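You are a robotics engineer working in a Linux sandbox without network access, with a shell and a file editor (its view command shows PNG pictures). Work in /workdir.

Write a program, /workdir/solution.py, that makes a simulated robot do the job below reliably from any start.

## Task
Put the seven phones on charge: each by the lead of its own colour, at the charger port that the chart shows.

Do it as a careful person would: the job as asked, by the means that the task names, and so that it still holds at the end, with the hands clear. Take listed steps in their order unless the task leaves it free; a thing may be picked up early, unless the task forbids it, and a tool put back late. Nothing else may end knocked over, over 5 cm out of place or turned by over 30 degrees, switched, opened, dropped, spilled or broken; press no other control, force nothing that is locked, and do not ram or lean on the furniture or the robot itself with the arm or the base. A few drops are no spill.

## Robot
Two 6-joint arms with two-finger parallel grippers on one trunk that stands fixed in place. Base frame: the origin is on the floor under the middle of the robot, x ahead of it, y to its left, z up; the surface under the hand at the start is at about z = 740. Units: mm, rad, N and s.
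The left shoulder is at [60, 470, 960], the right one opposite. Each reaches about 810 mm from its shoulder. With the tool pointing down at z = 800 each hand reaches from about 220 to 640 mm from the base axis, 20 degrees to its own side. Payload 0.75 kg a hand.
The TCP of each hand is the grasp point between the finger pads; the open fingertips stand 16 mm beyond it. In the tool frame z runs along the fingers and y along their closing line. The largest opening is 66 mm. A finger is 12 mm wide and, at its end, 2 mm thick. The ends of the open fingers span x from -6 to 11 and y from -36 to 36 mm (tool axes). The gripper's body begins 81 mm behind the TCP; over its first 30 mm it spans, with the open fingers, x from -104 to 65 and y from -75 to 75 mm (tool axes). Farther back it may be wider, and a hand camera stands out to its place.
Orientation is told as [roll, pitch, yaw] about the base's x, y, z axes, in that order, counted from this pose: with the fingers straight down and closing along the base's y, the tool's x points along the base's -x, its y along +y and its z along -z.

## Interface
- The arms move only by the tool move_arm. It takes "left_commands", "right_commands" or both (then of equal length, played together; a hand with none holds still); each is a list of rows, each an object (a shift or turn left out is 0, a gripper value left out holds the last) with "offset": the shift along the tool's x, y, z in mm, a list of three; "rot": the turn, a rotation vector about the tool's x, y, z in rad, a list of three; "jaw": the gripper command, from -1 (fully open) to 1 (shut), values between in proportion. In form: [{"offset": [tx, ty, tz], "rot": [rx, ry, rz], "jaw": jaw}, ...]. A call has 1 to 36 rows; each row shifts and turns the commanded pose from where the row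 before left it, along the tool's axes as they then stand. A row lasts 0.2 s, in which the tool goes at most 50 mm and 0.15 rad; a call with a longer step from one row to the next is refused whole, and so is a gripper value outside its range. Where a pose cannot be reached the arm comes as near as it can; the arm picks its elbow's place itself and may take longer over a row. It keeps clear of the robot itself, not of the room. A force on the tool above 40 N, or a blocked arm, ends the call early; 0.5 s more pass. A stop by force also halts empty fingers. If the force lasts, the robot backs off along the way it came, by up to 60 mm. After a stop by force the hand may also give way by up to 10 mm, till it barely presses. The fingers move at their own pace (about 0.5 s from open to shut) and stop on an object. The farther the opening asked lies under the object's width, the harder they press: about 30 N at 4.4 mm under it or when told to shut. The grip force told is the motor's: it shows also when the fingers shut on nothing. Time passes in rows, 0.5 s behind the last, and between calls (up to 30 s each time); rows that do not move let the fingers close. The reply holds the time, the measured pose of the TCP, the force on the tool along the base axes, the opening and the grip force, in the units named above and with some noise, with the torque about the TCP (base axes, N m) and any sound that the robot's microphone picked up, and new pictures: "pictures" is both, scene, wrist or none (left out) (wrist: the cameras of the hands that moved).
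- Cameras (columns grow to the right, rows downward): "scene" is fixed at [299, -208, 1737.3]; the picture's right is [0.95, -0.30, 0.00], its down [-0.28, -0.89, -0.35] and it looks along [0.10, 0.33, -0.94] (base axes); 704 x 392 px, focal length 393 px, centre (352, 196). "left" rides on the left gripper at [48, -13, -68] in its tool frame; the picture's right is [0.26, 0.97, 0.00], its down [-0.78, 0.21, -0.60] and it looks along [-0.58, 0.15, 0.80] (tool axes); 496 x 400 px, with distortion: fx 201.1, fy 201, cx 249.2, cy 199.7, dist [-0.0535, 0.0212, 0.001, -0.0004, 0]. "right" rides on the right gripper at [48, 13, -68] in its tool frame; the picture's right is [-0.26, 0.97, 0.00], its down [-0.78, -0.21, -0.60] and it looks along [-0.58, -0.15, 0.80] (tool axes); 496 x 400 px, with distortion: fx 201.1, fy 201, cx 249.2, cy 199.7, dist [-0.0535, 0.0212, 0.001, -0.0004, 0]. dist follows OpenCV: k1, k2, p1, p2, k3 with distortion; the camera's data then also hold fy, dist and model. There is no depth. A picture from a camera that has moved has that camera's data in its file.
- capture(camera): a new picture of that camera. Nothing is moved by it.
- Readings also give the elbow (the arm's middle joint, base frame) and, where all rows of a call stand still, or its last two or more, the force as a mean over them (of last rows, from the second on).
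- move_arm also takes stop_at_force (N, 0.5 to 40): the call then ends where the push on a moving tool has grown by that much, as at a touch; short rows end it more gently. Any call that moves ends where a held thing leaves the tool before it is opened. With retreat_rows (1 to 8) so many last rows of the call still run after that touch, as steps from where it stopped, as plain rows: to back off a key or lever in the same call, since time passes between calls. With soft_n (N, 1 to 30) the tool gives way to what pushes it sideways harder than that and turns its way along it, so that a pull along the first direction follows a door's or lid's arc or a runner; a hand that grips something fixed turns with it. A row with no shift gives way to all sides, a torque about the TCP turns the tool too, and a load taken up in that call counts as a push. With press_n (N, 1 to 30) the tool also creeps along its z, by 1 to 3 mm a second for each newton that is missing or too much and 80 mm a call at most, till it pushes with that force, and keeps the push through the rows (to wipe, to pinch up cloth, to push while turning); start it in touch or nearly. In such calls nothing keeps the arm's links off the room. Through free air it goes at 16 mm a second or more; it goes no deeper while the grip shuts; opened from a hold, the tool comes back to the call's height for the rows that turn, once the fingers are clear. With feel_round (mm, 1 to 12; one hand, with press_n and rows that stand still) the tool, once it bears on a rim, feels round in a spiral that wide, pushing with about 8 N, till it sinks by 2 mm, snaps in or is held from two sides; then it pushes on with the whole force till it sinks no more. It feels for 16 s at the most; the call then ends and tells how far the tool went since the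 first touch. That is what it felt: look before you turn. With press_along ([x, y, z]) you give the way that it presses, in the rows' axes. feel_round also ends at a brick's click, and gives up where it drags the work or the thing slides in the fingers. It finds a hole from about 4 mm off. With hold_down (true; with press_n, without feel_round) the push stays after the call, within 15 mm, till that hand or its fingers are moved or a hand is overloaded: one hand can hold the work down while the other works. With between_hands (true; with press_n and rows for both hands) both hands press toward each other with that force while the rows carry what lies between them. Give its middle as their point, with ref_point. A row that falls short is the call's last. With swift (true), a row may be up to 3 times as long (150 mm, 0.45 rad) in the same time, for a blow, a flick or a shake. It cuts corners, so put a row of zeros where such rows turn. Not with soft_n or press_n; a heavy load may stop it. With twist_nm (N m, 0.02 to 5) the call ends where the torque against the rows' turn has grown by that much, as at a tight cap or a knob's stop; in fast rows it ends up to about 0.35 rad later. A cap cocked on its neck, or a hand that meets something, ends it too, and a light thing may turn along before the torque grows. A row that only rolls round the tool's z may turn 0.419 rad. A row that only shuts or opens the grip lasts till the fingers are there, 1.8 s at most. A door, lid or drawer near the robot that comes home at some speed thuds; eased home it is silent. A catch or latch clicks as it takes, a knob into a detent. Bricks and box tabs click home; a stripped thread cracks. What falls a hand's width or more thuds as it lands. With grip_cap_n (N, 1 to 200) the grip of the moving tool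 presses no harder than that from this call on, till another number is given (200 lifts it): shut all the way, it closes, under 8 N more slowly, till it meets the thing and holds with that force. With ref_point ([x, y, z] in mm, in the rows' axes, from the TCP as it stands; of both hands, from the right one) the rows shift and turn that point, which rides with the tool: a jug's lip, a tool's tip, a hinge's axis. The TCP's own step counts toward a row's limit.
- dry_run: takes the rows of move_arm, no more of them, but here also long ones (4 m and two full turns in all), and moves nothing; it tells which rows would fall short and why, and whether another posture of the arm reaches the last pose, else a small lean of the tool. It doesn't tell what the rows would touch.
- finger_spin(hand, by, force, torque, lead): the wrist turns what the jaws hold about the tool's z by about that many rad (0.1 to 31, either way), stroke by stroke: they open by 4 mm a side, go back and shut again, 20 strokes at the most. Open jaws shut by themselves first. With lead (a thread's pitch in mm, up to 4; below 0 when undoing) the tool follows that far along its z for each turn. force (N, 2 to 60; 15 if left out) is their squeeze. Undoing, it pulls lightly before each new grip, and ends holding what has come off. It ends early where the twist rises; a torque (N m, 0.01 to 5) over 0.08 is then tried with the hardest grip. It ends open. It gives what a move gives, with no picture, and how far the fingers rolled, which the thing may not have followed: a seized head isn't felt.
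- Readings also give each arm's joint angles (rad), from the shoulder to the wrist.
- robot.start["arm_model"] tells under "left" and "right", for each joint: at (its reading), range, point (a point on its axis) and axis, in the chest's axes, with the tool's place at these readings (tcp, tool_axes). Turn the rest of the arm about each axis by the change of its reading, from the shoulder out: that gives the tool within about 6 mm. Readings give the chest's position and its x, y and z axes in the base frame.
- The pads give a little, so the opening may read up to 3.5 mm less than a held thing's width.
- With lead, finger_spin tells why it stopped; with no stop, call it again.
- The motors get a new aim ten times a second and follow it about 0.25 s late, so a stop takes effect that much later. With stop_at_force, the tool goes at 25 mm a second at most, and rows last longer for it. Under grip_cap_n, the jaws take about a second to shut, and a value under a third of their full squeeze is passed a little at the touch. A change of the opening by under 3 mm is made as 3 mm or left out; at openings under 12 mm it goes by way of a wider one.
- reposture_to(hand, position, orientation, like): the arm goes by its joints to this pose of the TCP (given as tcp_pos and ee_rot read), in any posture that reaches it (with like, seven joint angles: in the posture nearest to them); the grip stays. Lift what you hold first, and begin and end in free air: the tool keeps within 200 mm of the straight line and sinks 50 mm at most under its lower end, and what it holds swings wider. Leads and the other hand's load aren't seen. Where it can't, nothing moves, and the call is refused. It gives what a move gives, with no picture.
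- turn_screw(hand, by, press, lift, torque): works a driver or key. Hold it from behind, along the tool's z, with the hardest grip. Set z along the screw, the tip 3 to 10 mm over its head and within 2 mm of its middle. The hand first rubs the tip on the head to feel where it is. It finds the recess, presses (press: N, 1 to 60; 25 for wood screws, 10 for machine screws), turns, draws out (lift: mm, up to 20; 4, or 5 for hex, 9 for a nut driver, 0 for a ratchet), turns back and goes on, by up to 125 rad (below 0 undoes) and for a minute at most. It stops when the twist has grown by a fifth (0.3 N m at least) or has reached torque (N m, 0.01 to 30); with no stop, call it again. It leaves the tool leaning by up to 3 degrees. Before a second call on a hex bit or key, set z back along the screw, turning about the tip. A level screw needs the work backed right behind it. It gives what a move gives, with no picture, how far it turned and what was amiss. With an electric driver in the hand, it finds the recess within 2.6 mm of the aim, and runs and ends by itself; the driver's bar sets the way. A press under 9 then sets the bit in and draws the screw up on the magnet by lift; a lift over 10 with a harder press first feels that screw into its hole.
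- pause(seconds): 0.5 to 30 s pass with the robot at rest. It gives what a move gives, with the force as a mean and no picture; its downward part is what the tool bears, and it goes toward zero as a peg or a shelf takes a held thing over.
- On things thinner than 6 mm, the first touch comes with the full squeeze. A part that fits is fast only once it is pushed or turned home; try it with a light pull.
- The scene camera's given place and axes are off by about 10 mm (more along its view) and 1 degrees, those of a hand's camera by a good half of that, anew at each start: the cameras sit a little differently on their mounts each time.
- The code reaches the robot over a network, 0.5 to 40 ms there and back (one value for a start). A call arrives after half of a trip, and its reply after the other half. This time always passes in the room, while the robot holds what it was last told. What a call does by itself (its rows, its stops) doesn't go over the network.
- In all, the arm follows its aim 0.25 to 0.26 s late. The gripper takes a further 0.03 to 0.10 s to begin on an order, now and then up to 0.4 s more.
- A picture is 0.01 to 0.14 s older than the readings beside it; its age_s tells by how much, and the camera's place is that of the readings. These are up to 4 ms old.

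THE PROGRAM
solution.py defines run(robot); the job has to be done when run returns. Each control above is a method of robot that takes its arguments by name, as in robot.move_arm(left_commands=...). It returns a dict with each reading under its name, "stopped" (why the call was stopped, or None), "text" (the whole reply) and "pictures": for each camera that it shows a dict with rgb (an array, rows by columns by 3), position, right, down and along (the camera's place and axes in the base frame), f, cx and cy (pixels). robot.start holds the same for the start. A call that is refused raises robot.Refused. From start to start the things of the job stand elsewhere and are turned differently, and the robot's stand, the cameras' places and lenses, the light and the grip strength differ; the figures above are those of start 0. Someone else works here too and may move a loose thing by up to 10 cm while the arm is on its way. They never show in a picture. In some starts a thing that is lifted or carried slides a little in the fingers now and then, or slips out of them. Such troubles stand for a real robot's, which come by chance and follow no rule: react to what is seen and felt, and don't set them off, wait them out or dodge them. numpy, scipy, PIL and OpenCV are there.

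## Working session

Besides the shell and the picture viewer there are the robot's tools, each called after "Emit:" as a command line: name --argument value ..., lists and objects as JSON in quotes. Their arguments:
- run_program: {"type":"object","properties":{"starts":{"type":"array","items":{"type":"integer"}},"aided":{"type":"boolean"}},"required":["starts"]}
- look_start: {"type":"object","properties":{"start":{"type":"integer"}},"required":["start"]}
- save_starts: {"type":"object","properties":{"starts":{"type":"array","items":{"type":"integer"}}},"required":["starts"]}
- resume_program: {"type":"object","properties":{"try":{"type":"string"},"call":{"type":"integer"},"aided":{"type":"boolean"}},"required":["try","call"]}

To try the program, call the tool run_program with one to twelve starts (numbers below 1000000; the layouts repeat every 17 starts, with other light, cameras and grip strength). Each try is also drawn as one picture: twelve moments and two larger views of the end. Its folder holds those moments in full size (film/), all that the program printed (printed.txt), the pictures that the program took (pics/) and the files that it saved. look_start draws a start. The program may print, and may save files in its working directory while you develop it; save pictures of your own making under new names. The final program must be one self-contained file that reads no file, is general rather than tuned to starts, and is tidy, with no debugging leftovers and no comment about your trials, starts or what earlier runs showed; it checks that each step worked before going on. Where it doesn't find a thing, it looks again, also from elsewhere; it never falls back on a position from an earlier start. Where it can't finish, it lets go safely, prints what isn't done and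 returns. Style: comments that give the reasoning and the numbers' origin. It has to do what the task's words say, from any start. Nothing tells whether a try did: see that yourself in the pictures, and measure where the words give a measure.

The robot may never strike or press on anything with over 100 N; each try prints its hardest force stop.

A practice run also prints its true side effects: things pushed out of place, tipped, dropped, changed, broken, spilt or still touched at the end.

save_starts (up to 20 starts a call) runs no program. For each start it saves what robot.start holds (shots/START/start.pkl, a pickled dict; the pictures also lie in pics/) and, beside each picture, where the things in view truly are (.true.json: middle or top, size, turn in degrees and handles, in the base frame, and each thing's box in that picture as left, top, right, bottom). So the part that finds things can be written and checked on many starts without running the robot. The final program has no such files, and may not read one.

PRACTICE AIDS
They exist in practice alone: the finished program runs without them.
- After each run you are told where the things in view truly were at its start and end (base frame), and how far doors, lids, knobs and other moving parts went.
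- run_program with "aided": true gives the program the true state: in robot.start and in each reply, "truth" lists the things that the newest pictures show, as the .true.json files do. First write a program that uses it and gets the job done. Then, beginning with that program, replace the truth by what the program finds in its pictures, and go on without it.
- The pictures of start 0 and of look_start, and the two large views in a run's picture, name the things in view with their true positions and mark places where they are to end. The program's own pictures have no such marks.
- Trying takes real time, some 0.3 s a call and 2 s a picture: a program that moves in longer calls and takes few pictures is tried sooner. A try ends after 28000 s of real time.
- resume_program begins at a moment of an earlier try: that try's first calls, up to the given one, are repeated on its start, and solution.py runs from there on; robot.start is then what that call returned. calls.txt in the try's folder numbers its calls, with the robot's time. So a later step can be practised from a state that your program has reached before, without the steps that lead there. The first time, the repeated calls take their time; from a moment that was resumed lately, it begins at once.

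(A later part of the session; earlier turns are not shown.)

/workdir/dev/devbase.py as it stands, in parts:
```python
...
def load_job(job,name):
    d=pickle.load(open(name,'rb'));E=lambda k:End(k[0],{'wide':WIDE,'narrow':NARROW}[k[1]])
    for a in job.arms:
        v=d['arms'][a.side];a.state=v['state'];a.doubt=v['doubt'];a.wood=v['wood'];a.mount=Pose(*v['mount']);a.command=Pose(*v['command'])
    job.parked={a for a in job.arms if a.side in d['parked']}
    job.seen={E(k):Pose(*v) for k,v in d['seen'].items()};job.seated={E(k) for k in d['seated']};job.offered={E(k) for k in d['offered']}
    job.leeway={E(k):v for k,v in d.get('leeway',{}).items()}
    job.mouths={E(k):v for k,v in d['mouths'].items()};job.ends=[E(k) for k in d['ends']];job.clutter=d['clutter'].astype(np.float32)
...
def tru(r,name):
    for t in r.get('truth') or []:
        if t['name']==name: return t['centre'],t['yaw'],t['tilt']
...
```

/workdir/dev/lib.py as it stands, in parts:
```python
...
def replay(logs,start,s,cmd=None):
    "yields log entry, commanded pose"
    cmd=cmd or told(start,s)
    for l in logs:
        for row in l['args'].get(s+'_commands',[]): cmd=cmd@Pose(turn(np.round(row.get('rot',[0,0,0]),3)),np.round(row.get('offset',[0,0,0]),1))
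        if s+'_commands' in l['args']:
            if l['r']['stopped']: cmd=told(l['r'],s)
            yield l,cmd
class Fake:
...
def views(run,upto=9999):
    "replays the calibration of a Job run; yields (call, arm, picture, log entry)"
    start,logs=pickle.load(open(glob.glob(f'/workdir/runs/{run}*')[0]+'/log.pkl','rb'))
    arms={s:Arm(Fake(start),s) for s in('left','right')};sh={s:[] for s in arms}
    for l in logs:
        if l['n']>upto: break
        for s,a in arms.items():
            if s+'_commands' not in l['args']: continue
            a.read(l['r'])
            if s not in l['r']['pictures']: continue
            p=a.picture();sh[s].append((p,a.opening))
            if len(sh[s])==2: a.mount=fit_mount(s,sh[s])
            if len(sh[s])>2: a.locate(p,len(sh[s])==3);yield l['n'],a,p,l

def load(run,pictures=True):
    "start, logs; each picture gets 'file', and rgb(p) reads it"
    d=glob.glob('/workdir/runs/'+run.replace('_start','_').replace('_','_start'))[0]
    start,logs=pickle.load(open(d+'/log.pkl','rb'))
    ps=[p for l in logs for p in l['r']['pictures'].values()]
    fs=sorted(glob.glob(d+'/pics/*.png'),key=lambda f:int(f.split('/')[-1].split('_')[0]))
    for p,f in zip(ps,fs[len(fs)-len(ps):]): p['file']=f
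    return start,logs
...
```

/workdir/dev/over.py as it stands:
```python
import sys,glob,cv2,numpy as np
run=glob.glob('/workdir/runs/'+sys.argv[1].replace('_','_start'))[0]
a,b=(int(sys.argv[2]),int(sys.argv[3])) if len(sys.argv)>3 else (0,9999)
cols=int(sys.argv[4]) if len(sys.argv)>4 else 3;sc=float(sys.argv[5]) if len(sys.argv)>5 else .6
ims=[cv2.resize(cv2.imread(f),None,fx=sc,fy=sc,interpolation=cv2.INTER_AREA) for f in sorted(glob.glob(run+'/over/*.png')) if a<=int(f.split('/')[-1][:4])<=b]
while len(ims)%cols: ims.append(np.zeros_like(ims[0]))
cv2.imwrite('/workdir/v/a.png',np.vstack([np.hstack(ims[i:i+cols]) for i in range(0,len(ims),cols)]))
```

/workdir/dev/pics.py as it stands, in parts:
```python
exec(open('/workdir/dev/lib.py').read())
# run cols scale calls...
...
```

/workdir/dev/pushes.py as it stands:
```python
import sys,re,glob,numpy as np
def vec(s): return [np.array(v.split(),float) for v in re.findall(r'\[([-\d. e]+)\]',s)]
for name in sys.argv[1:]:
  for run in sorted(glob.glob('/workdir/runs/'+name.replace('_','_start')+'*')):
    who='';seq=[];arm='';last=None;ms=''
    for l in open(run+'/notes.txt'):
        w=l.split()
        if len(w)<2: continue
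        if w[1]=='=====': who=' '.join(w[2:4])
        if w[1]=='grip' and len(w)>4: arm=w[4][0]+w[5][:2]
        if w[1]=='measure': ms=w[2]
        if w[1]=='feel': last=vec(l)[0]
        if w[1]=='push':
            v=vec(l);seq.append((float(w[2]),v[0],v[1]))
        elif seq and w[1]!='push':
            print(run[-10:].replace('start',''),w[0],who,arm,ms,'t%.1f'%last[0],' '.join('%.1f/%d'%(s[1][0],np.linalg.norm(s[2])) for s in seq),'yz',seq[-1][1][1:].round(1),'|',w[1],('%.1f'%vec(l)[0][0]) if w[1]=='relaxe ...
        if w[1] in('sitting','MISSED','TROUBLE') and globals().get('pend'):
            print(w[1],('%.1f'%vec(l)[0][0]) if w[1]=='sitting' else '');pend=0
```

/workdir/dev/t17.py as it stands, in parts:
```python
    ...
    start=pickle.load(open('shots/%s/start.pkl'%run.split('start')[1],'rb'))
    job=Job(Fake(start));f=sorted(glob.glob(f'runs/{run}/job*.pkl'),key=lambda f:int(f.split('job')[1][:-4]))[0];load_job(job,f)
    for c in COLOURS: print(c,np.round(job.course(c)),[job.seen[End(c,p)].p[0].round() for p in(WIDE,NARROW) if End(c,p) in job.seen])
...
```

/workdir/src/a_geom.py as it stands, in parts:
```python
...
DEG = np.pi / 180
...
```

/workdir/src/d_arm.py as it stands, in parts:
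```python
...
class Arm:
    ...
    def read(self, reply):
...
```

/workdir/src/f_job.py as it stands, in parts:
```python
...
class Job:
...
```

Emit:
run_program --starts '[0,1,2,3,4,5,6,8]' --aided true

```text
start 0: the program ran to its end; ended at 1906 s after 940 calls; force stops 4, the hardest at 40 N; side effects: none; picture: runs/020_start0/film.png
truly, at the start (base frame, mm): red lead middle [380.0, 347.0, 742.0]; wide red plug middle [493.0, 346.0, 744.0], turned -115.0 degrees; narrow red plug middle [472.0, 306.0, 744.0], turned -115.0 degrees; white lead middle [295.0, 398.0, 742.0]; wide white plug middle [402.0, 428.0, 744.0], turned -87.0 degrees; narrow white plug middle [402.0, 382.0, 744.0], turned -87.0 degrees; green lead middle [381.0, 35.0, 742.0]; wide green plug middle [484.0, 74.0, 744.0], turned -81.0 degrees; narrow green plug middle [489.0, 28.0, 744.0], turned -81.0 degrees; yellow lead middle [301.0, 229.0, 742.0]; wide yellow plug middle [411.0, 217.0, 744.0], turned -108.0 degrees; narrow yellow plug middle [394.0, 174.0, 744.0], turned -108.0 degrees; blue lead middle [283.0, -80.0, 742.0]; wide blue plug middle [388.0, -115.0, 744.0], turned -120.0 degrees; narrow blue plug middle [363.0, -153.0, 744.0], turned -120.0 degrees; purple lead middle [369.0, -70.0, 742.0]
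truly, at the end (base frame, mm): red lead middle [532.0, 241.0, 761.0]; white lead middle [444.0, 218.0, 757.0]; wide white plug middle [500.0, 228.0, 760.0], turned -90.0 degrees; narrow white plug middle [545.0, 261.0, 795.0], turned -104.0 degrees; green lead middle [441.0, 129.0, 759.0]; wide green plug middle [500.0, 44.0, 759.0], turned -92.0 degrees; narrow green plug middle [549.0, 174.0, 794.0], turned -91.0 degrees; yellow lead middle [416.0, 89.0, 755.0]; wide yellow plug middle [500.0, 136.0, 760.0], turned -90.0 degrees; narrow yellow plug middle [505.0, 120.0, 785.0], turned -79.0 degrees; blue lead middle [438.0, 19.0, 758.0]; wide blue plug middle [500.0, 89.0, 760.0], turned -88.0 degrees; narrow blue plug middle [548.0, 6.0, 795.0], turned -91.0 degrees; purple lead middle [389.0, -22.0, 752.0]; wide purple plug middle [500.0, -48.0, 760.0], turned 90.0 degrees; narrow purple plug middle [341.0, -74.0, 746.0], turned 2.0 degrees
The narrow red plug: the plug is not to be seen.
The narrow red plug: the plug is not to be seen.
The narrow red plug: the plug is not to be seen.
The narrow red plug: the plug is not to be seen.
The narrow red plug: the plug is not to be seen.
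The narrow red plug: the plug is not to be seen.
The wide red plug: the plug is not to be seen.
The wide red plug: the plug is not to be seen.
The wide red plug: the plug is not to be seen.
The wide red plug: the plug is not to be seen.
The wide red plug: the plug is not to be seen.
The wide red plug: the plug is not to be seen.
The wide purple plug: the fingers shut on nothing.
The narrow purple plug: the plug is not where it was seen.
The narrow purple plug: the fingers are 6.9 mm apart, which is not the plug's width.
The narrow purple plug: the plug is not to be seen.
The narrow purple plug: the plug is not to be seen.
The narrow purple plug: the fingers are 6.9 mm apart, which is not the plug's width.
Not plugged in: the wide red plug, the narrow red plug, the narrow white plug, the narrow blue plug, the narrow purple plug.

start 1: the program ran to its end; ended at 1772 s after 923 calls; force stops 4, the hardest at 40 N; side effects: none; picture: runs/020_start1/film.png
truly, at the start (base frame, mm): red lead middle [412.0, 334.0, 744.0]; wide red plug middle [520.0, 365.0, 744.0], turned -104.0 degrees; narrow red plug middle [506.0, 321.0, 744.0], turned -105.0 degrees; white lead middle [333.0, 344.0, 742.0]; wide white plug middle [427.0, 403.0, 744.0], turned -70.0 degrees; narrow white plug middle [440.0, 359.0, 744.0], turned -70.0 degrees; green lead middle [287.0, 57.0, 742.0]; wide green plug middle [388.0, 100.0, 744.0], turned -80.0 degrees; narrow green plug middle [395.0, 54.0, 744.0], turned -80.0 degrees; yellow lead middle [304.0, 218.0, 742.0]; wide yellow plug middle [412.0, 239.0, 744.0], turned -91.0 degrees; narrow yellow plug middle [409.0, 193.0, 744.0], turned -91.0 degrees; blue lead middle [276.0, -42.0, 742.0]; wide blue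 plug middle [379.0, -81.0, 744.0], turned -123.0 degrees; narrow blue plug middle [352.0, -118.0, 744.0], turned -123.0 degrees; purple lead middle [371.0, 59.0, 746.0]
truly, at the end (base frame, mm): red lead middle [508.0, 246.0, 759.0]; narrow red plug middle [571.0, 330.0, 744.0], turned 149.0 degrees; white lead middle [444.0, 210.0, 757.0]; wide white plug middle [500.0, 228.0, 760.0], turned -90.0 degrees; narrow white plug middle [549.0, 258.0, 794.0], turned -91.0 degrees; green lead middle [399.0, 85.0, 752.0]; wide green plug middle [500.0, 45.0, 760.0], turned -93.0 degrees; narrow green plug middle [490.0, 130.0, 768.0], turned -60.0 degrees; yellow lead middle [483.0, 170.0, 800.0]; wide yellow plug middle [500.0, 136.0, 760.0], turned -89.0 degrees; narrow yellow plug middle [542.0, 115.0, 786.0], turned -106.0 degrees; blue lead middle [428.0, 28.0, 759.0]; wide blue plug middle [500.0, 90.0, 760.0], turned -89.0 degrees; narrow blue plug middle [550.0, 6.0, 795.0], turned -92.0 degrees; purple lead middle [438.0, 10.0, 765.0]; wide purple plug middle [491.0, 52.0, 744.0], turned -86.0 degrees
The wide white plug: stopped in row 3 (left hand): the force on the tool passed its limit at 40 N (the readings are from after the stop); the commanded pose is now the measured one.
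While laying the plug down, stopped in row 5 (left hand): the held thing left the tool; the commanded pose is now the measured one.
The wide white plug: stopped in row 5 (left hand): the held thing left the tool; the commanded pose is now the measured one.
The narrow red plug: the plug is not to be seen.
The narrow red plug: the plug is not to be seen.
The narrow red plug: the plug is not to be seen.
The narrow red plug: the plug is not to be seen.
The narrow red plug: the plug is not to be seen.
The narrow red plug: the plug is not to be seen.
The wide red plug: the plug is not to be seen.
The wide red plug: the plug is not to be seen.
The wide red plug: the plug is not to be seen.
The wide red plug: the plug is not to be seen.
The wide red plug: the plug is not to be seen.
The wide red plug: the plug is not to be seen.
The wide blue plug: the fingers are 17.4 mm apart, which is not the plug's width.
Not plugged in: the wide red plug, the narrow red plug, the narrow green plug, the narrow yellow plug, the wide purple plug.

start 2: the program ran to its end; ended at 1290 s after 772 calls; force stops 1, the hardest at 40 N; side effects: none; picture: runs/020_start2/film.png
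truly, at the start (base frame, mm): red lead middle [339.0, 298.0, 742.0]; wide red plug middle [449.0, 303.0, 744.0], turned -99.0 degrees; narrow red plug middle [440.0, 258.0, 744.0], turned -99.0 degrees; white lead middle [412.0, 377.0, 742.0]; wide white plug middle [485.0, 460.0, 744.0], turned -54.0 degrees; green lead middle [379.0, 160.0, 743.0]; wide green plug middle [488.0, 154.0, 744.0], turned -104.0 degrees; yellow lead middle [286.0, 169.0, 743.0]; wide yellow plug middle [395.0, 200.0, 744.0], turned -85.0 degrees; narrow yellow plug middle [390.0, 154.0, 744.0], turned -85.0 degrees; blue lead middle [305.0, -131.0, 742.0]; wide blue plug middle [401.0, -78.0, 744.0], turned -74.0 degrees; narrow blue plug middle [412.0, -123.0, 744.0], turned -74.0 degrees; purple lead middle [295.0, -28.0, 742.0]; wide purple plug middle [397.0, 12.0, 744.0], turned -81.0 degrees; narrow purple plug middle [402.0, -34.0, 744.0], turned -81.0 degrees
truly, at the end (base frame, mm): red lead middle [458.0, 275.0, 782.0]; wide red plug middle [500.0, 182.0, 760.0], turned -91.0 degrees; narrow red plug middle [550.0, 342.0, 795.0], turned -88.0 degrees; white lead middle [471.0, 196.0, 755.0]; wide white plug middle [499.0, 227.0, 760.0], turned -87.0 degrees; narrow white plug middle [550.0, 258.0, 795.0], turned -93.0 degrees; green lead middle [438.0, 124.0, 759.0]; wide green plug middle [500.0, 44.0, 760.0], turned -90.0 degrees; narrow green plug middle [533.0, 173.0, 786.0], turned -87.0 degrees; yellow lead middle [428.0, 108.0, 758.0]; wide yellow plug middle [500.0, 136.0, 760.0], turned -91.0 degrees; narrow yellow plug middle [549.0, 92.0, 795.0], turned -99.0 degrees; blue lead middle [429.0, 24.0, 761.0]; wide blue plug middle [500.0, 89.0, 760.0], turned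 -88.0 degrees; narrow blue plug middle [550.0, 6.0, 795.0], turned -91.0 degrees; purple lead middle [426.0, -80.0, 761.0]
The wide white plug: the plug does not go in.
All seven phones are on charge.

start 3: the program ran to its end; ended at 1642 s after 907 calls; force stops 4, the hardest at 48 N; side effects: none; picture: runs/020_start3/film.png
truly, at the start (base frame, mm): red lead middle [431.0, 340.0, 742.0]; wide red plug middle [521.0, 403.0, 744.0], turned -67.0 degrees; narrow red plug middle [537.0, 359.0, 744.0], turned -67.0 degrees; white lead middle [415.0, 501.0, 742.0]; wide white plug middle [525.0, 498.0, 744.0], turned -104.0 degrees; narrow white plug middle [512.0, 454.0, 744.0], turned -104.0 degrees; green lead middle [332.0, 153.0, 742.0]; wide green plug middle [435.0, 172.0, 744.0], turned -94.0 degrees; narrow green plug middle [442.0, 132.0, 744.0], turned -95.0 degrees; yellow lead middle [374.0, 223.0, 742.0]; wide yellow plug middle [471.0, 279.0, 744.0], turned -67.0 degrees; narrow yellow plug middle [479.0, 236.0, 744.0], turned -73.0 degrees; blue lead middle [409.0, -72.0, 742.0]; wide blue plug middle [511.0, -113.0, 744.0], turned -124.0 degrees; narrow blue plug middle [484.0, -150.0, 744.0], turned -124.0 degrees; purple lead middle [381.0, 38.0, 742.0]
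truly, at the end (base frame, mm): red lead middle [407.0, 310.0, 749.0]; wide red plug middle [500.0, 232.0, 760.0], turned -90.0 degrees; narrow red plug middle [408.0, 392.0, 747.0], turned 80.0 degrees; white lead middle [439.0, 271.0, 757.0]; wide white plug middle [500.0, 278.0, 760.0], turned -91.0 degrees; narrow white plug middle [550.0, 309.0, 795.0], turned -94.0 degrees; green lead middle [439.0, 182.0, 757.0]; wide green plug middle [500.0, 94.0, 760.0], turned -91.0 degrees; narrow green plug middle [541.0, 247.0, 786.0], turned -79.0 degrees; yellow lead middle [429.0, 134.0, 763.0]; wide yellow plug middle [500.0, 186.0, 760.0], turned -90.0 degrees; narrow yellow plug middle [550.0, 140.0, 795.0], turned -90.0 degrees; blue lead middle [429.0, 78.0, 759.0]; wide blue plug middle [500.0, 140.0, 760.0], turned -90.0 degrees; narrow blue plug middle [550.0, 56.0, 795.0], turned -91.0 degrees; purple lead middle [431.0, -42.0, 761.0]
The wide red plug: the fingers are 1.1 mm apart, which is not the plug's width.
The narrow red plug: the plug is not to be seen.
The narrow red plug: the fingers are 5.9 mm apart, which is not the plug's width.
The narrow red plug: the fingers are 6.8 mm apart, which is not the plug's width.
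The narrow red plug: stopped in row 3 (left hand): the force on the tool passed its limit at 48 N (the readings are from after the stop); the commanded pose is now the measured one.
The narrow red plug: the fingers are 6.8 mm apart, which is not the plug's width.
The narrow red plug: the fingers are 6.8 mm apart, which is not the plug's width.
Not plugged in: the narrow red plug.

start 4: the program ran to its end; ended at 1829 s after 902 calls; force stops 0; side effects: none; picture: runs/020_start4/film.png
truly, at the start (base frame, mm): red lead middle [314.0, 288.0, 744.0]; wide red plug middle [409.0, 346.0, 745.0], turned -72.0 degrees; narrow red plug middle [423.0, 297.0, 744.0], turned -71.0 degrees; white lead middle [276.0, 388.0, 742.0]; wide white plug middle [347.0, 472.0, 744.0], turned -53.0 degrees; narrow white plug middle [374.0, 434.0, 744.0], turned -53.0 degrees; green lead middle [391.0, 71.0, 743.0]; wide green plug middle [470.0, 147.0, 744.0], turned -59.0 degrees; narrow green plug middle [492.0, 107.0, 744.0], turned -60.0 degrees; yellow lead middle [369.0, 282.0, 742.0]; wide yellow plug middle [471.0, 241.0, 744.0], turned -123.0 degrees; narrow yellow plug middle [444.0, 203.0, 744.0], turned -124.0 degrees; blue lead middle [285.0, -118.0, 742.0]; wide blue plug middle [370.0, -48.0, 744.0], turned -62.0 degrees; narrow blue plug middle [389.0, -89.0, 744.0], turned -62.0 degrees; purple lead middle [362.0, 37.0, 743.0]
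truly, at the end (base frame, mm): red lead middle [448.0, 325.0, 761.0]; wide red plug middle [500.0, 232.0, 760.0], turned -90.0 degrees; narrow red plug middle [550.0, 391.0, 796.0], turned -89.0 degrees; white lead middle [450.0, 260.0, 759.0]; wide white plug middle [500.0, 278.0, 760.0], turned -92.0 degrees; narrow white plug middle [549.0, 308.0, 796.0], turned -91.0 degrees; green lead middle [418.0, 44.0, 745.0]; wide green plug middle [500.0, 94.0, 760.0], turned -89.0 degrees; narrow green plug middle [498.0, 107.0, 744.0], turned -34.0 degrees; yellow lead middle [446.0, 134.0, 755.0]; wide yellow plug middle [500.0, 186.0, 760.0], turned -90.0 degrees; narrow yellow plug middle [549.0, 141.0, 795.0], turned -96.0 degrees; blue lead middle [428.0, 79.0, 760.0]; wide blue plug middle [500.0, 140.0, 760.0], turned -89.0 degrees; narrow blue plug middle [550.0, 57.0, 795.0], turned -95.0 degrees; purple lead middle [429.0, -34.0, 759.0]
The narrow green plug: the plug is not to be seen.
The narrow green plug: the plug is not to be seen.
The narrow green plug: the plug is not to be seen.
The narrow green plug: the plug is not to be seen.
The narrow green plug: the plug is not to be seen.
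The narrow green plug: the plug is not to be seen.
The narrow green plug: the plug is not to be seen.
The narrow green plug: the plug is not to be seen.
The narrow green plug: the plug is not to be seen.
The narrow green plug: the plug is not to be seen.
The narrow green plug: the plug is not to be seen.
The narrow green plug: the plug is not to be seen.
The narrow green plug: the plug is not to be seen.
The narrow green plug: the plug is not to be seen.
The narrow green plug: the plug is not to be seen.
The narrow green plug: the plug is not to be seen.
The narrow green plug: the plug is not to be seen.
The narrow green plug: the plug is not to be seen.
Not plugged in: the narrow green plug.

start 5: the program ran to its end; ended at 1916 s after 933 calls; force stops 1, the hardest at 42 N; side effects: none; picture: runs/020_start5/film.png
truly, at the start (base frame, mm): red lead middle [407.0, 319.0, 744.0]; wide red plug middle [498.0, 376.0, 744.0], turned -103.0 degrees; narrow red plug middle [486.0, 332.0, 744.0], turned -103.0 degrees; white lead middle [320.0, 286.0, 742.0]; wide white plug middle [417.0, 340.0, 744.0], turned -73.0 degrees; narrow white plug middle [428.0, 295.0, 744.0], turned -73.0 degrees; green lead middle [277.0, 87.0, 742.0]; wide green plug middle [387.0, 96.0, 744.0], turned -97.0 degrees; narrow green plug middle [378.0, 51.0, 744.0], turned -97.0 degrees; yellow lead middle [279.0, 150.0, 742.0]; wide yellow plug middle [386.0, 176.0, 744.0], turned -88.0 degrees; narrow yellow plug middle [385.0, 130.0, 744.0], turned -88.0 degrees; blue lead middle [376.0, -104.0, 742.0]; wide blue plug middle [481.0, -72.0, 744.0], turned -85.0 degrees; narrow blue plug middle [483.0, -118.0, 744.0], turned -85.0 degrees; purple lead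 middle [407.0, 50.0, 742.0]
truly, at the end (base frame, mm): red lead middle [489.0, 226.0, 773.0]; wide red plug middle [500.0, 182.0, 760.0], turned -90.0 degrees; narrow red plug middle [544.0, 343.0, 794.0], turned -92.0 degrees; white lead middle [431.0, 213.0, 748.0]; wide white plug middle [500.0, 228.0, 760.0], turned -92.0 degrees; narrow white plug middle [530.0, 285.0, 747.0], turned -58.0 degrees; green lead middle [491.0, 227.0, 777.0]; wide green plug middle [580.0, 183.0, 805.0], turned -134.0 degrees; narrow green plug middle [552.0, 157.0, 786.0], turned -163.0 degrees; yellow lead middle [483.0, 166.0, 776.0]; wide yellow plug middle [500.0, 136.0, 760.0], turned -89.0 degrees; narrow yellow plug middle [536.0, 94.0, 787.0], turned -98.0 degrees; blue lead middle [440.0, -21.0, 747.0]; wide blue plug middle [500.0, 90.0, 760.0], turned -90.0 degrees; narrow blue plug middle [551.0, -115.0, 744.0], turned -115.0 degrees; purple lead middle [439.0, -102.0, 759.0]
The narrow green plug: stopped in row 3 (left hand): the force on the tool passed its limit at 42 N (the readings are from after the stop); the commanded pose is now the measured one.
The narrow blue plug: the plug is not to be seen.
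The narrow blue plug: the plug is not where it was seen.
The narrow blue plug: the plug lies where no hand can take it.
The narrow blue plug: the plug lies where no hand can take it.
The narrow blue plug: the plug lies where no hand can take it.
The narrow blue plug: the plug lies where no hand can take it.
The wide red plug: the plug is not to be seen.
The wide red plug: the plug is not to be seen.
The wide red plug: the plug is not to be seen.
The wide red plug: the plug is not to be seen.
The wide red plug: the plug is not to be seen.
The wide red plug: the plug is not to be seen.
The wide green plug: the plug is not to be seen.
The wide green plug: the plug is not to be seen.
The wide green plug: the plug is not to be seen.
The wide green plug: the plug is not to be seen.
Not plugged in: the wide red plug, the narrow red plug, the wide white plug, the narrow white plug, the wide green plug, the narrow green plug, the narrow yellow plug, the narrow blue plug, the wide purple plug.

start 6: the program ran to its end; ended at 1554 s after 931 calls; force stops 4, the hardest at 40 N; side effects: none; picture: runs/020_start6/film.png
truly, at the start (base frame, mm): red lead middle [377.0, 193.0, 743.0]; wide red plug middle [484.0, 220.0, 744.0], turned -88.0 degrees; narrow red plug middle [482.0, 174.0, 744.0], turned -88.0 degrees; white lead middle [364.0, 414.0, 742.0]; wide white plug middle [462.0, 466.0, 744.0], turned -74.0 degrees; narrow white plug middle [472.0, 421.0, 744.0], turned -74.0 degrees; green lead middle [326.0, 59.0, 742.0]; wide green plug middle [431.0, 93.0, 744.0], turned -84.0 degrees; narrow green plug middle [434.0, 47.0, 744.0], turned -84.0 degrees; yellow lead middle [302.0, 206.0, 743.0]; wide yellow plug middle [411.0, 198.0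, 745.0], turned -107.0 degrees; narrow yellow plug middle [396.0, 151.0, 744.0], turned -112.0 degrees; blue lead middle [411.0, -187.0, 746.0]; wide blue plug middle [513.0, -150.0, 744.0], turned -82.0 degrees; narrow blue plug middle [517.0, -196.0, 744.0], turned -82.0 degrees; purple lead middle [320.0, -63.0, 742.0]
truly, at the end (base frame, mm): red lead middle [430.0, 118.0, 751.0]; wide red plug middle [500.0, 182.0, 760.0], turned -90.0 degrees; narrow red plug middle [501.0, 189.0, 744.0], turned -20.0 degrees; white lead middle [464.0, 200.0, 754.0]; wide white plug middle [498.0, 227.0, 761.0], turned -87.0 degrees; narrow white plug middle [550.0, 258.0, 795.0], turned -91.0 degrees; green lead middle [427.0, 118.0, 765.0]; wide green plug middle [497.0, 46.0, 761.0], turned -98.0 degrees; narrow green plug middle [471.0, 244.0, 755.0], turned -34.0 degrees; yellow lead middle [428.0, 96.0, 759.0]; wide yellow plug middle [500.0, 136.0, 760.0], turned -91.0 degrees; narrow yellow plug middle [550.0, 90.0, 795.0], turned -90.0 degrees; blue lead middle [349.0, -75.0, 743.0]; wide blue plug middle [424.0, 7.0, 745.0], turned -85.0 degrees; narrow blue plug middle [470.0, -148.0, 744.0], turned -116.0 degrees; purple lead middle [430.0, -93.0, 763.0]
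The narrow red plug: the plug is not to be seen.
The narrow red plug: the plug is not to be seen.
The narrow red plug: the plug is not to be seen.
The narrow red plug: the plug is not to be seen.
The narrow red plug: the plug is not to be seen.
The narrow red plug: the plug is not to be seen.
The narrow white plug: the plug does not go in.
The narrow white plug: the plug does not go in.
The narrow white plug: the plug does not go in.
The narrow green plug: stopped in row 17 (left hand): the force on the tool passed its limit at 40 N (the readings are from after the stop); the commanded pose is now the measured one.
While laying the plug down, stopped in row 5 (left hand): the force on the tool passed its limit at 40 N (the readings are from after the stop); the commanded pose is now the measured one.
Not plugged in: the narrow red plug, the wide green plug, the wide blue plug, the narrow blue plug, the wide orange plug, the narrow orange plug.

start 8: the program ran to its end; ended at 1237 s after 691 calls; force stops 1, the hardest at 40 N; side effects: none; picture: runs/020_start8/film.png
truly, at the start (base frame, mm): red lead middle [250.0, 216.0, 742.0]; wide red plug middle [326.0, 295.0, 744.0], turned -56.0 degrees; narrow red plug middle [350.0, 256.0, 744.0], turned -56.0 degrees; white lead middle [345.0, 347.0, 742.0]; wide white plug middle [452.0, 372.0, 744.0], turned -89.0 degrees; narrow white plug middle [451.0, 326.0, 744.0], turned -89.0 degrees; green lead middle [278.0, 82.0, 742.0]; wide green plug middle [380.0, 123.0, 744.0], turned -80.0 degrees; narrow green plug middle [385.0, 78.0, 744.0], turned -80.0 degrees; yellow lead middle [357.0, 119.0, 743.0]; wide yellow plug middle [463.0, 148.0, 744.0], turned -88.0 degrees; narrow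 yellow plug middle [463.0, 102.0, 744.0], turned -88.0 degrees; blue lead middle [284.0, -134.0, 742.0]; wide blue plug middle [382.0, -85.0, 744.0], turned -76.0 degrees; narrow blue plug middle [391.0, -130.0, 744.0], turned -76.0 degrees; purple lead middle [288.0, -60.0, 742.0]
truly, at the end (base frame, mm): red lead middle [447.0, 275.0, 765.0]; wide red plug middle [500.0, 182.0, 760.0], turned -91.0 degrees; narrow red plug middle [550.0, 342.0, 796.0], turned -90.0 degrees; white lead middle [446.0, 211.0, 756.0]; wide white plug middle [500.0, 228.0, 760.0], turned -90.0 degrees; narrow white plug middle [550.0, 258.0, 795.0], turned -93.0 degrees; green lead middle [448.0, 133.0, 764.0]; wide green plug middle [500.0, 44.0, 760.0], turned -92.0 degrees; narrow green plug middle [549.0, 177.0, 796.0], turned -105.0 degrees; yellow lead middle [431.0, 101.0, 756.0]; wide yellow plug middle [500.0, 136.0, 760.0], turned -90.0 degrees; narrow yellow plug middle [550.0, 90.0, 795.0], turned -90.0 degrees; blue lead middle [428.0, 27.0, 760.0]; wide blue plug middle [500.0, 90.0, 760.0], turned -89.0 degrees; narrow blue plug middle [550.0, 6.0, 795.0], turned -92.0 degrees; purple lead middle [432.0, -92.0, 761.0]
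All seven phones are on charge.
```

```bash
cd /workdir; for s in 0 1 2 3 4 5 6 8; do echo "-- $s"; grep -h " order " runs/020_start$s/notes.txt | cut -c1-140; grep -h "=====" runs/020_start$s/notes.txt | awk '{printf "%s:%s%s ", substr($1,2), substr($3,1,3), substr($4,1,1)} END {print ""}'; done
```

```text
-- 0
#29 order ['yellow n', 'white n', 'red n', 'green w', 'blue w', 'purple w', 'orange w'] 3.05
29:yeln 66:yelw 102:whin 171:whiw 209:redn 222:redn 235:redn 248:redn 261:redn 274:redn 287:redw 300:redw 313:redw 326:redw 339:redw 352:redw 365:grew 401:gren 421:gren 457:bluw 496:blun 592:purw 607:purw 626:purw 665:purn 674:purn 692:purn 724:purn 736:purn 749:purn 778:oraw 815:oran 876:fin1 888:yeln 925:fin1 
-- 1
#29 order ['purple n', 'yellow n', 'white n', 'red n', 'green w', 'blue w', 'orange w'] 9.77
29:purn 75:purn 126:purw 165:yeln 202:yeln 231:yelw 269:whin 306:whiw 349:whiw 364:whiw 378:whiw 412:redn 425:redn 438:redn 451:redn 464:redn 477:redn 490:redw 503:redw 516:redw 529:redw 542:redw 555:redw 568:grew 606:gren 626:gren 676:gren 703:bluw 725:bluw 766:blun 826:oraw 867:oran 903:fin1 
-- 2
#29 order ['purple n', 'green w', 'blue w', 'yellow w', 'red w', 'white n', 'orange w'] 8.25
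29:purn 63:purw 98:grew 136:gren 172:bluw 191:bluw 229:blun 293:yelw 328:yeln 363:redw 401:redn 438:whin 472:whiw 596:whiw 639:whiw 683:oraw 720:oran 756:fin7 
-- 3
#28 order ['purple n', 'green w', 'blue w', 'yellow n', 'red n', 'white n', 'orange w'] 5.84
28:purn 62:purw 97:grew 135:gren 169:bluw 188:bluw 225:blun 273:blun 303:blun 333:blun 363:blun 416:yeln 454:yelw 492:redn 530:redw 548:redw 587:whin 624:whiw 665:oraw 684:oraw 723:oran 762:fin7 780:redn 793:redn 822:redn 844:redn 853:redn 873:redn 890:fin1 
-- 4
#28 order ['yellow n', 'purple n', 'red w', 'white n', 'green w', 'blue w', 'orange w'] 8.97
28:yeln 64:yelw 100:purn 137:purw 173:redw 209:redn 277:whin 313:whiw 351:grew 386:gren 399:gren 412:gren 425:gren 438:gren 451:gren 464:bluw 483:bluw 520:blun 559:oraw 578:oraw 597:oraw 635:oran 673:fin9 687:yeln 689:gren 702:gren 715:gren 728:gren 741:gren 754:gren 767:fin1 782:yeln 808:gren 821:gren 834:gren 847:gren 860:gren 873:gren 886:fin1 
-- 5
#29 order ['white n', 'purple n', 'yellow w', 'red n', 'green w', 'blue w', 'orange w'] 9.52
29:whin 66:whiw 103:purn 120:purn 157:purw 195:yelw 234:yeln 271:redn 307:redw 345:grew 382:gren 391:gren 427:bluw 447:bluw 466:bluw 485:bluw 507:bluw 526:bluw 563:blun 578:blun 586:blun 600:blun 615:blun 630:blun 645:oraw 686:oran 722:fin1 744:whin 783:redw 796:redw 809:redw 822:redw 835:redw 848:redw 861:grew 874:grew 887:grew 900:grew 913:fin1 
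-- 6
#29 order ['yellow n', 'red w', 'white n', 'green w', 'purple w', 'blue w', 'orange w'] 6.04
29:yeln 67:yelw 107:redw 144:redn 157:redn 170:redn 183:redn 196:redn 209:redn 222:whin 353:whin 487:whin 626:whin 682:whiw 720:grew 756:gren 773:gren 812:purw 849:purn 882:bluw 900:bluw 919:fin9 
-- 8
#29 order ['white n', 'yellow w', 'red w', 'purple n', 'green w', 'blue w', 'orange w'] 12.55
29:whin 65:whiw 106:yelw 146:yeln 182:redw 220:redn 257:purn 294:purw 333:grew 368:gren 403:bluw 422:bluw 461:blun 500:oraw 539:oran 574:fin5 589:blun 591:fin6 607:gren 642:gren 672:fin7 
```

```bash
cd /workdir; python dev/over.py 020_2 0 1200 5 0.4; grep -h "sitting green narrow" runs/020_start2/notes.txt | cut -c1-140
```

```text
#171   sitting green narrow 0.93 [-0.59  0.01  0.23 -0.23  1.94 -0.52] ([550.0, 174.0, 796.0] -91.00 90)
#767   sitting green narrow 0.90 [-0.65  0.11  0.18 -0.05  1.92 -1.2 ] ([550.0, 174.0, 796.0] -91.00 90)
```

View /workdir/v/a.png

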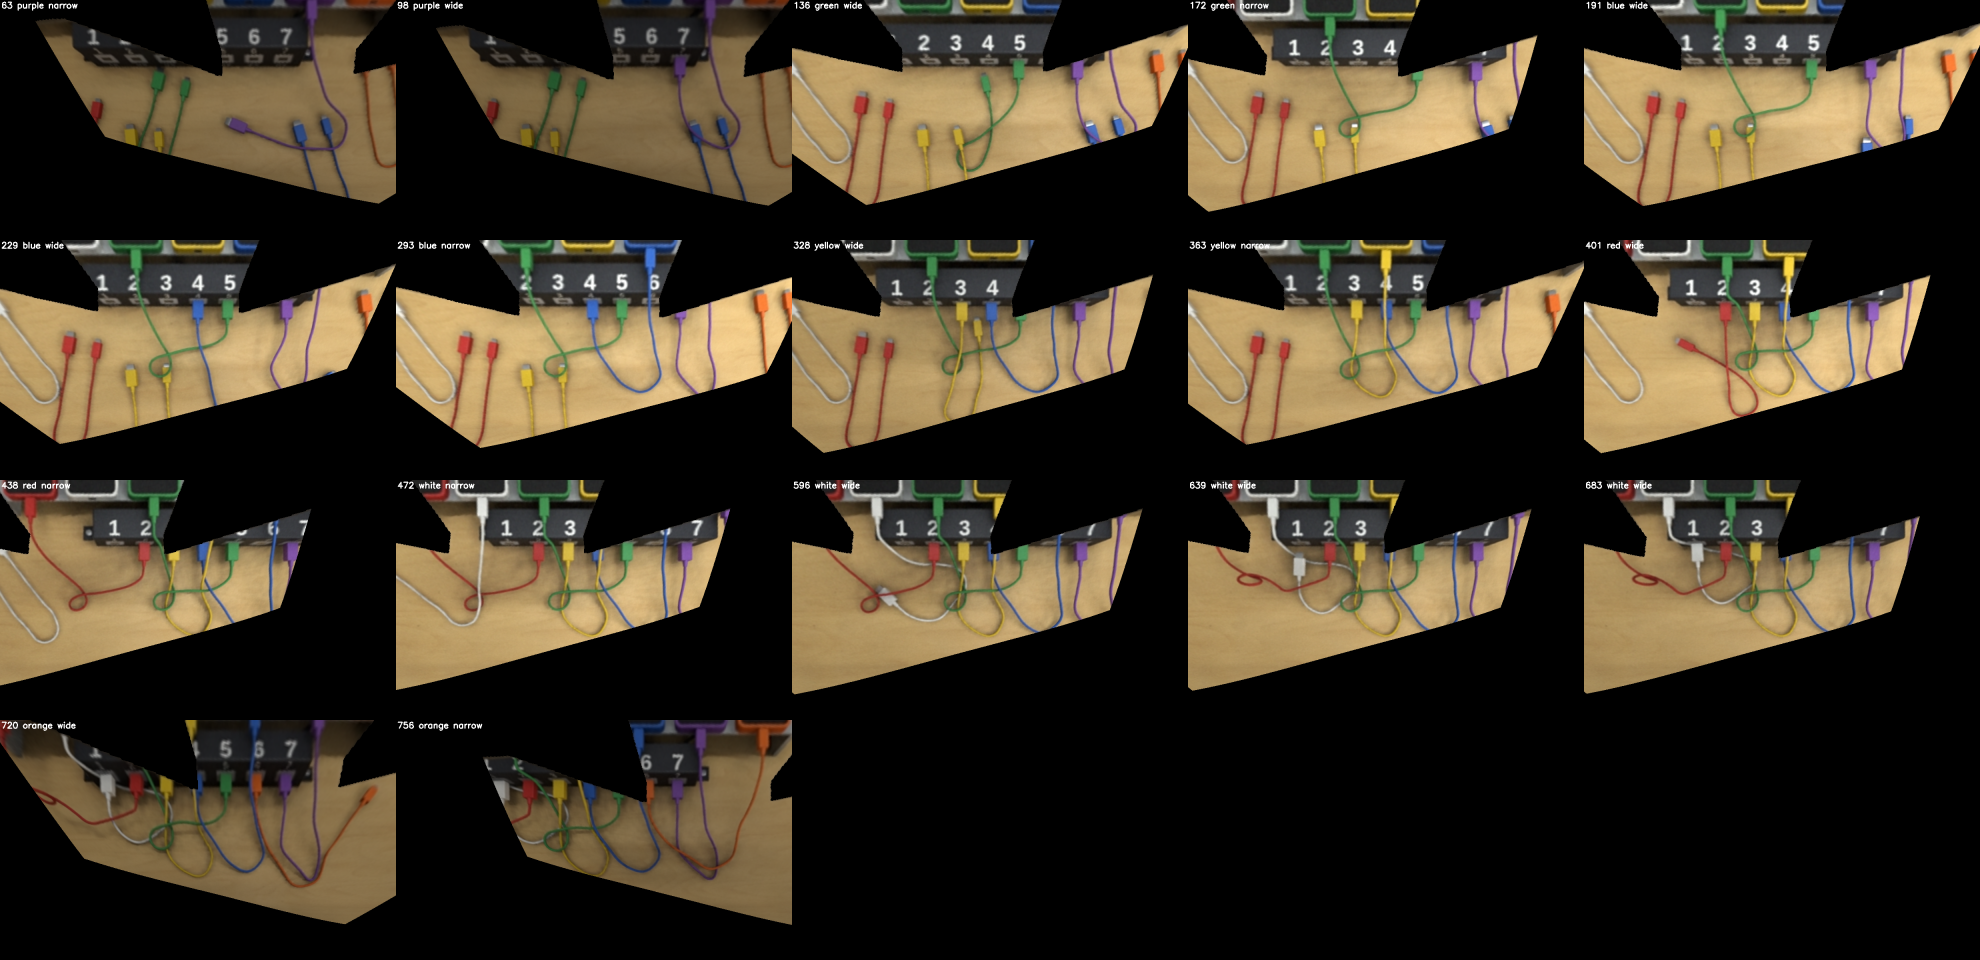

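```bash
cd /workdir; cat > dev/t18.py <<'E'
exec(open('/workdir/dev/lib.py').read())
run=sys.argv[1];start,logs=load(run);job=Job(Fake(start))
d=glob.glob('/workdir/runs/'+run.replace('_','_start'))[0]
load_job(job,sorted(glob.glob(d+'/job*.pkl'),key=lambda f:int(f.split('job')[1][:-4]))[-1])
for l in logs:
    if int(sys.argv[2])<=l['n']<=int(sys.argv[3]):
        for a in job.arms:
            if a.side+'_commands' in l['args']:
                a.read(l['r']);h=a.hand
                t=tru(l['r'],sys.argv[4]) if len(sys.argv)>4 else ''
                print(l['n'],a.side[0],'tip',h([4,0,16]).round(),'lean',round(np.arcsin(h.R[0,2])/DEG),'hd',round(h.heading/DEG),a.opening,t)
E
python dev/t18.py 020_2 756 772 "narrow green plug"
```

```text
756 r tip [ -99. -147.  195.] lean 1 hd 0 66.0 ([550.0, 173.0, 795.0], -89.0, 90)
757 r tip [  43. -268.   90.] lean 2 hd 0 66.0 ([550.0, 173.0, 795.0], -89.0, 90)
758 r tip [  24. -185.   88.] lean 11 hd 1 66.0 ([550.0, 173.0, 795.0], -89.0, 90)
759 r tip [ -10. -152.   59.] lean 12 hd 0 66.0 ([550.0, 173.0, 795.0], -89.0, 90)
760 r tip [ -23. -109.   56.] lean 21 hd 1 66.0 ([550.0, 173.0, 795.0], -89.0, 90)
761 r tip [  -2. -105.   69.] lean 31 hd 0 66.0 ([550.0, 173.0, 795.0], -89.0, 90)
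762 r tip [-212. -539.  243.] lean 0 hd 4 66.0 ([550.0, 173.0, 795.0], -89.0, 90)
763 l tip [-15. -33.  66.] lean 11 hd -1 66.0 ([550.0, 173.0, 795.0], -89.0, 90)
764 l tip [20. 15. 82.] lean 10 hd -1 66.0 ([550.0, 173.0, 795.0], -89.0, 90)
765 l tip [-5. 11. 63.] lean 1 hd -1 66.0 ([550.0, 173.0, 795.0], -89.0, 90)
766 l tip [-8. 51. 54.] lean 1 hd -1 66.0 ([550.0, 174.0, 795.0], -91.0, 90)
767 l tip [40. 96. 98.] lean 1 hd 0 66.0 ([550.0, 174.0, 796.0], -91.0, 90)
768 l tip [  6. 101.  60.] lean -9 hd -1 66.0 ([550.0, 174.0, 796.0], -91.0, 90)
769 l tip [  2. 130.  50.] lean -9 hd -2 66.0 ([549.0, 178.0, 796.0], -108.0, 88)
770 l tip [ 58. 183.  93.] lean -9 hd 0 66.0 ([533.0, 173.0, 786.0], -87.0, 90)
771 l tip [ 58. 263.  80.] lean -10 hd 0 66.0 None
```

```bash
cd /workdir; cat > dev/ov.py <<'E'
import sys,glob,cv2,numpy as np
# cols scale run:call,call ...   (first overview at or after each call)
cols=int(sys.argv[1]);sc=float(sys.argv[2]);ims=[]
for a in sys.argv[3:]:
    r,cs=a.split(':');fs=sorted(glob.glob('/workdir/runs/'+r.replace('_','_start')+'/over/*.png'))
    for c in cs.split(','):
        f=next((f for f in fs if int(f[-8:-4])>=int(c)),fs[-1]);im=cv2.imread(f)[:480];cv2.putText(im,r,(3,470),0,1,(255,255,255),2)
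        ims.append(cv2.resize(im,None,fx=sc,fy=sc,interpolation=cv2.INTER_AREA))
while len(ims)%cols: ims.append(np.zeros_like(ims[0]))
cv2.imwrite('/workdir/v/a.png',np.vstack([np.hstack(ims[i:i+cols]) for i in range(0,len(ims),cols)]))
E
python dev/ov.py 4 0.49 020_0:66,102,171,209 020_1:165,269,306,349,364,378,412,425 020_4:64,100,351,386 020_6:67,107,144,353
```

```text
(no output)
```

View /workdir/v/a.png

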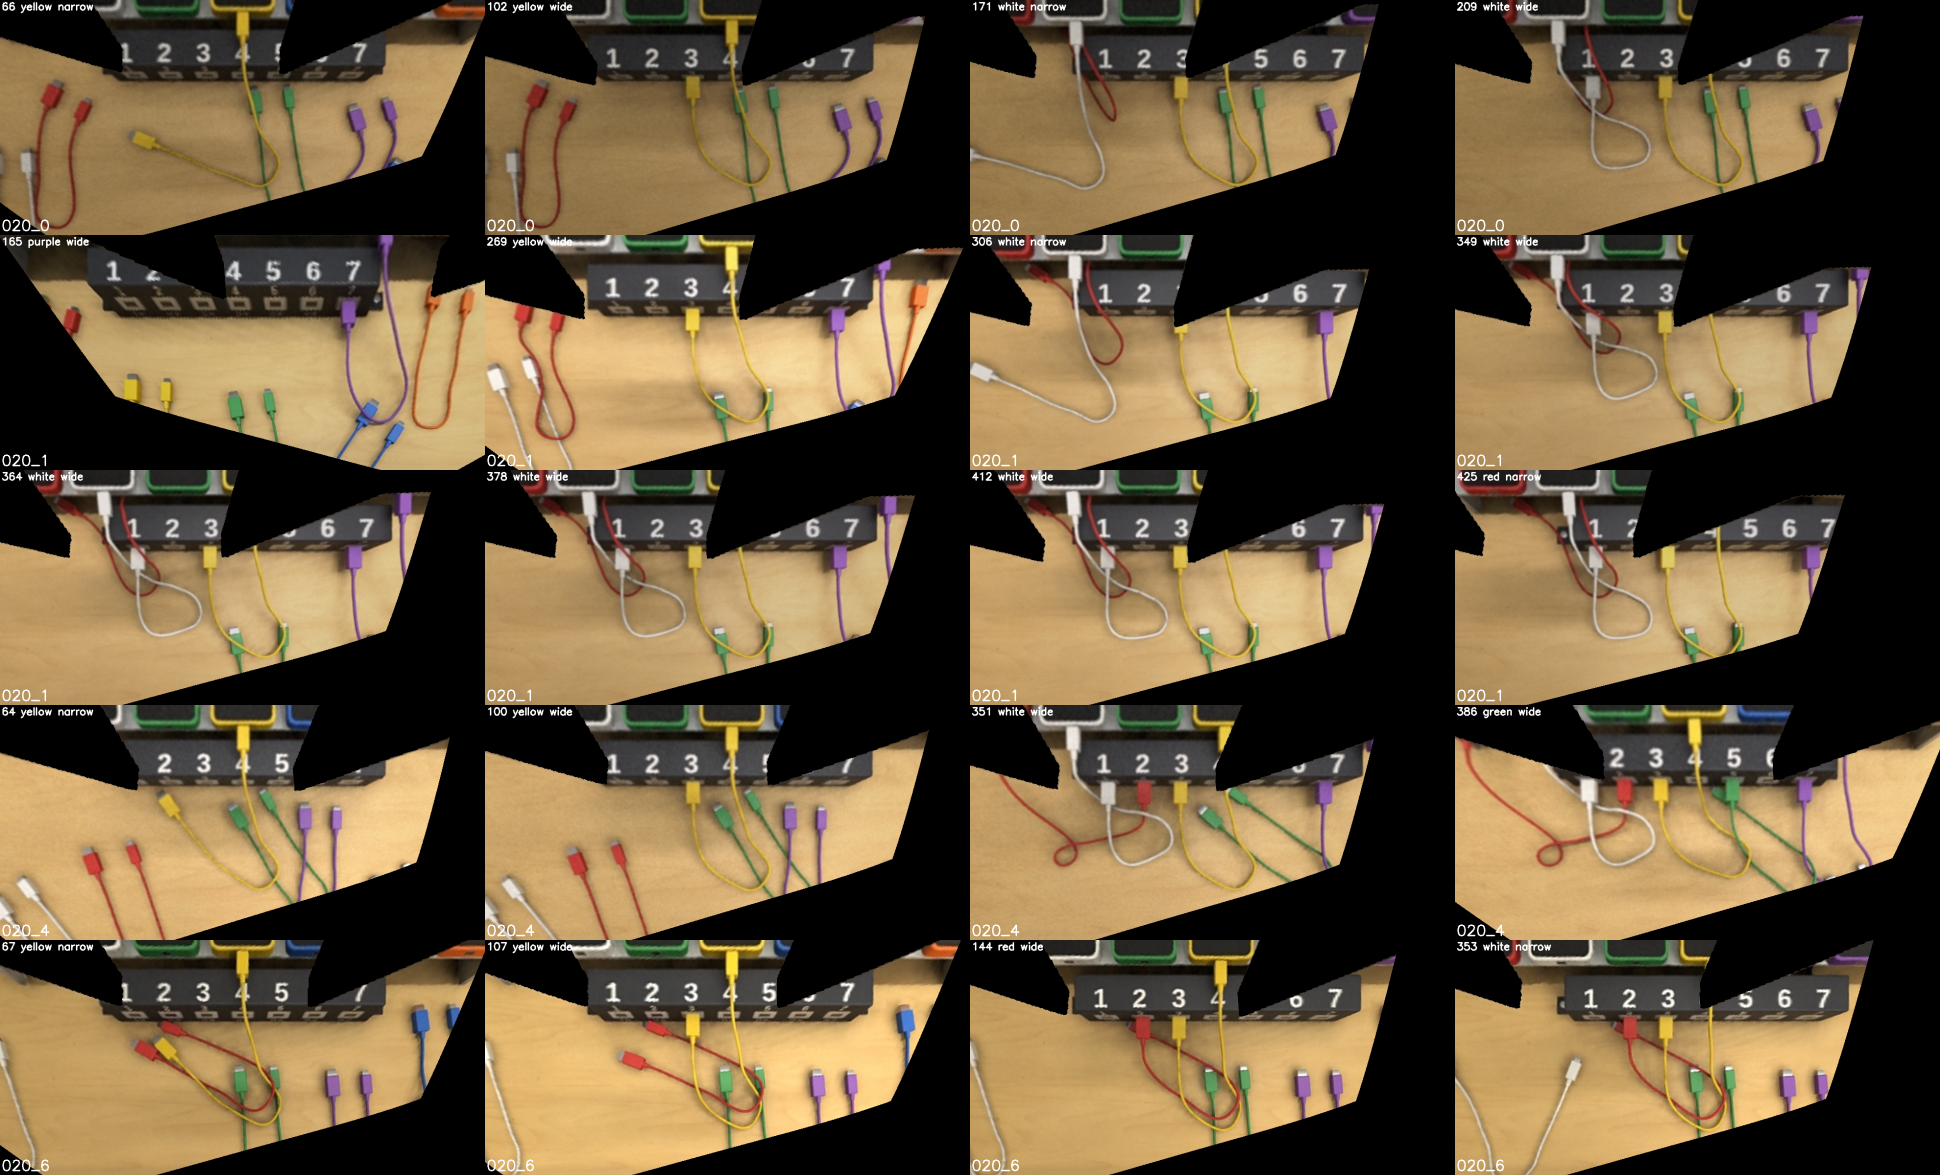

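```bash
cd /workdir; python dev/ov.py 4 0.49 020_5:66,120,195,271,307,345,382,391,427,447,507,563,578,600 020_0:592,607,626,665,674,692
```

```text
(no output)
```

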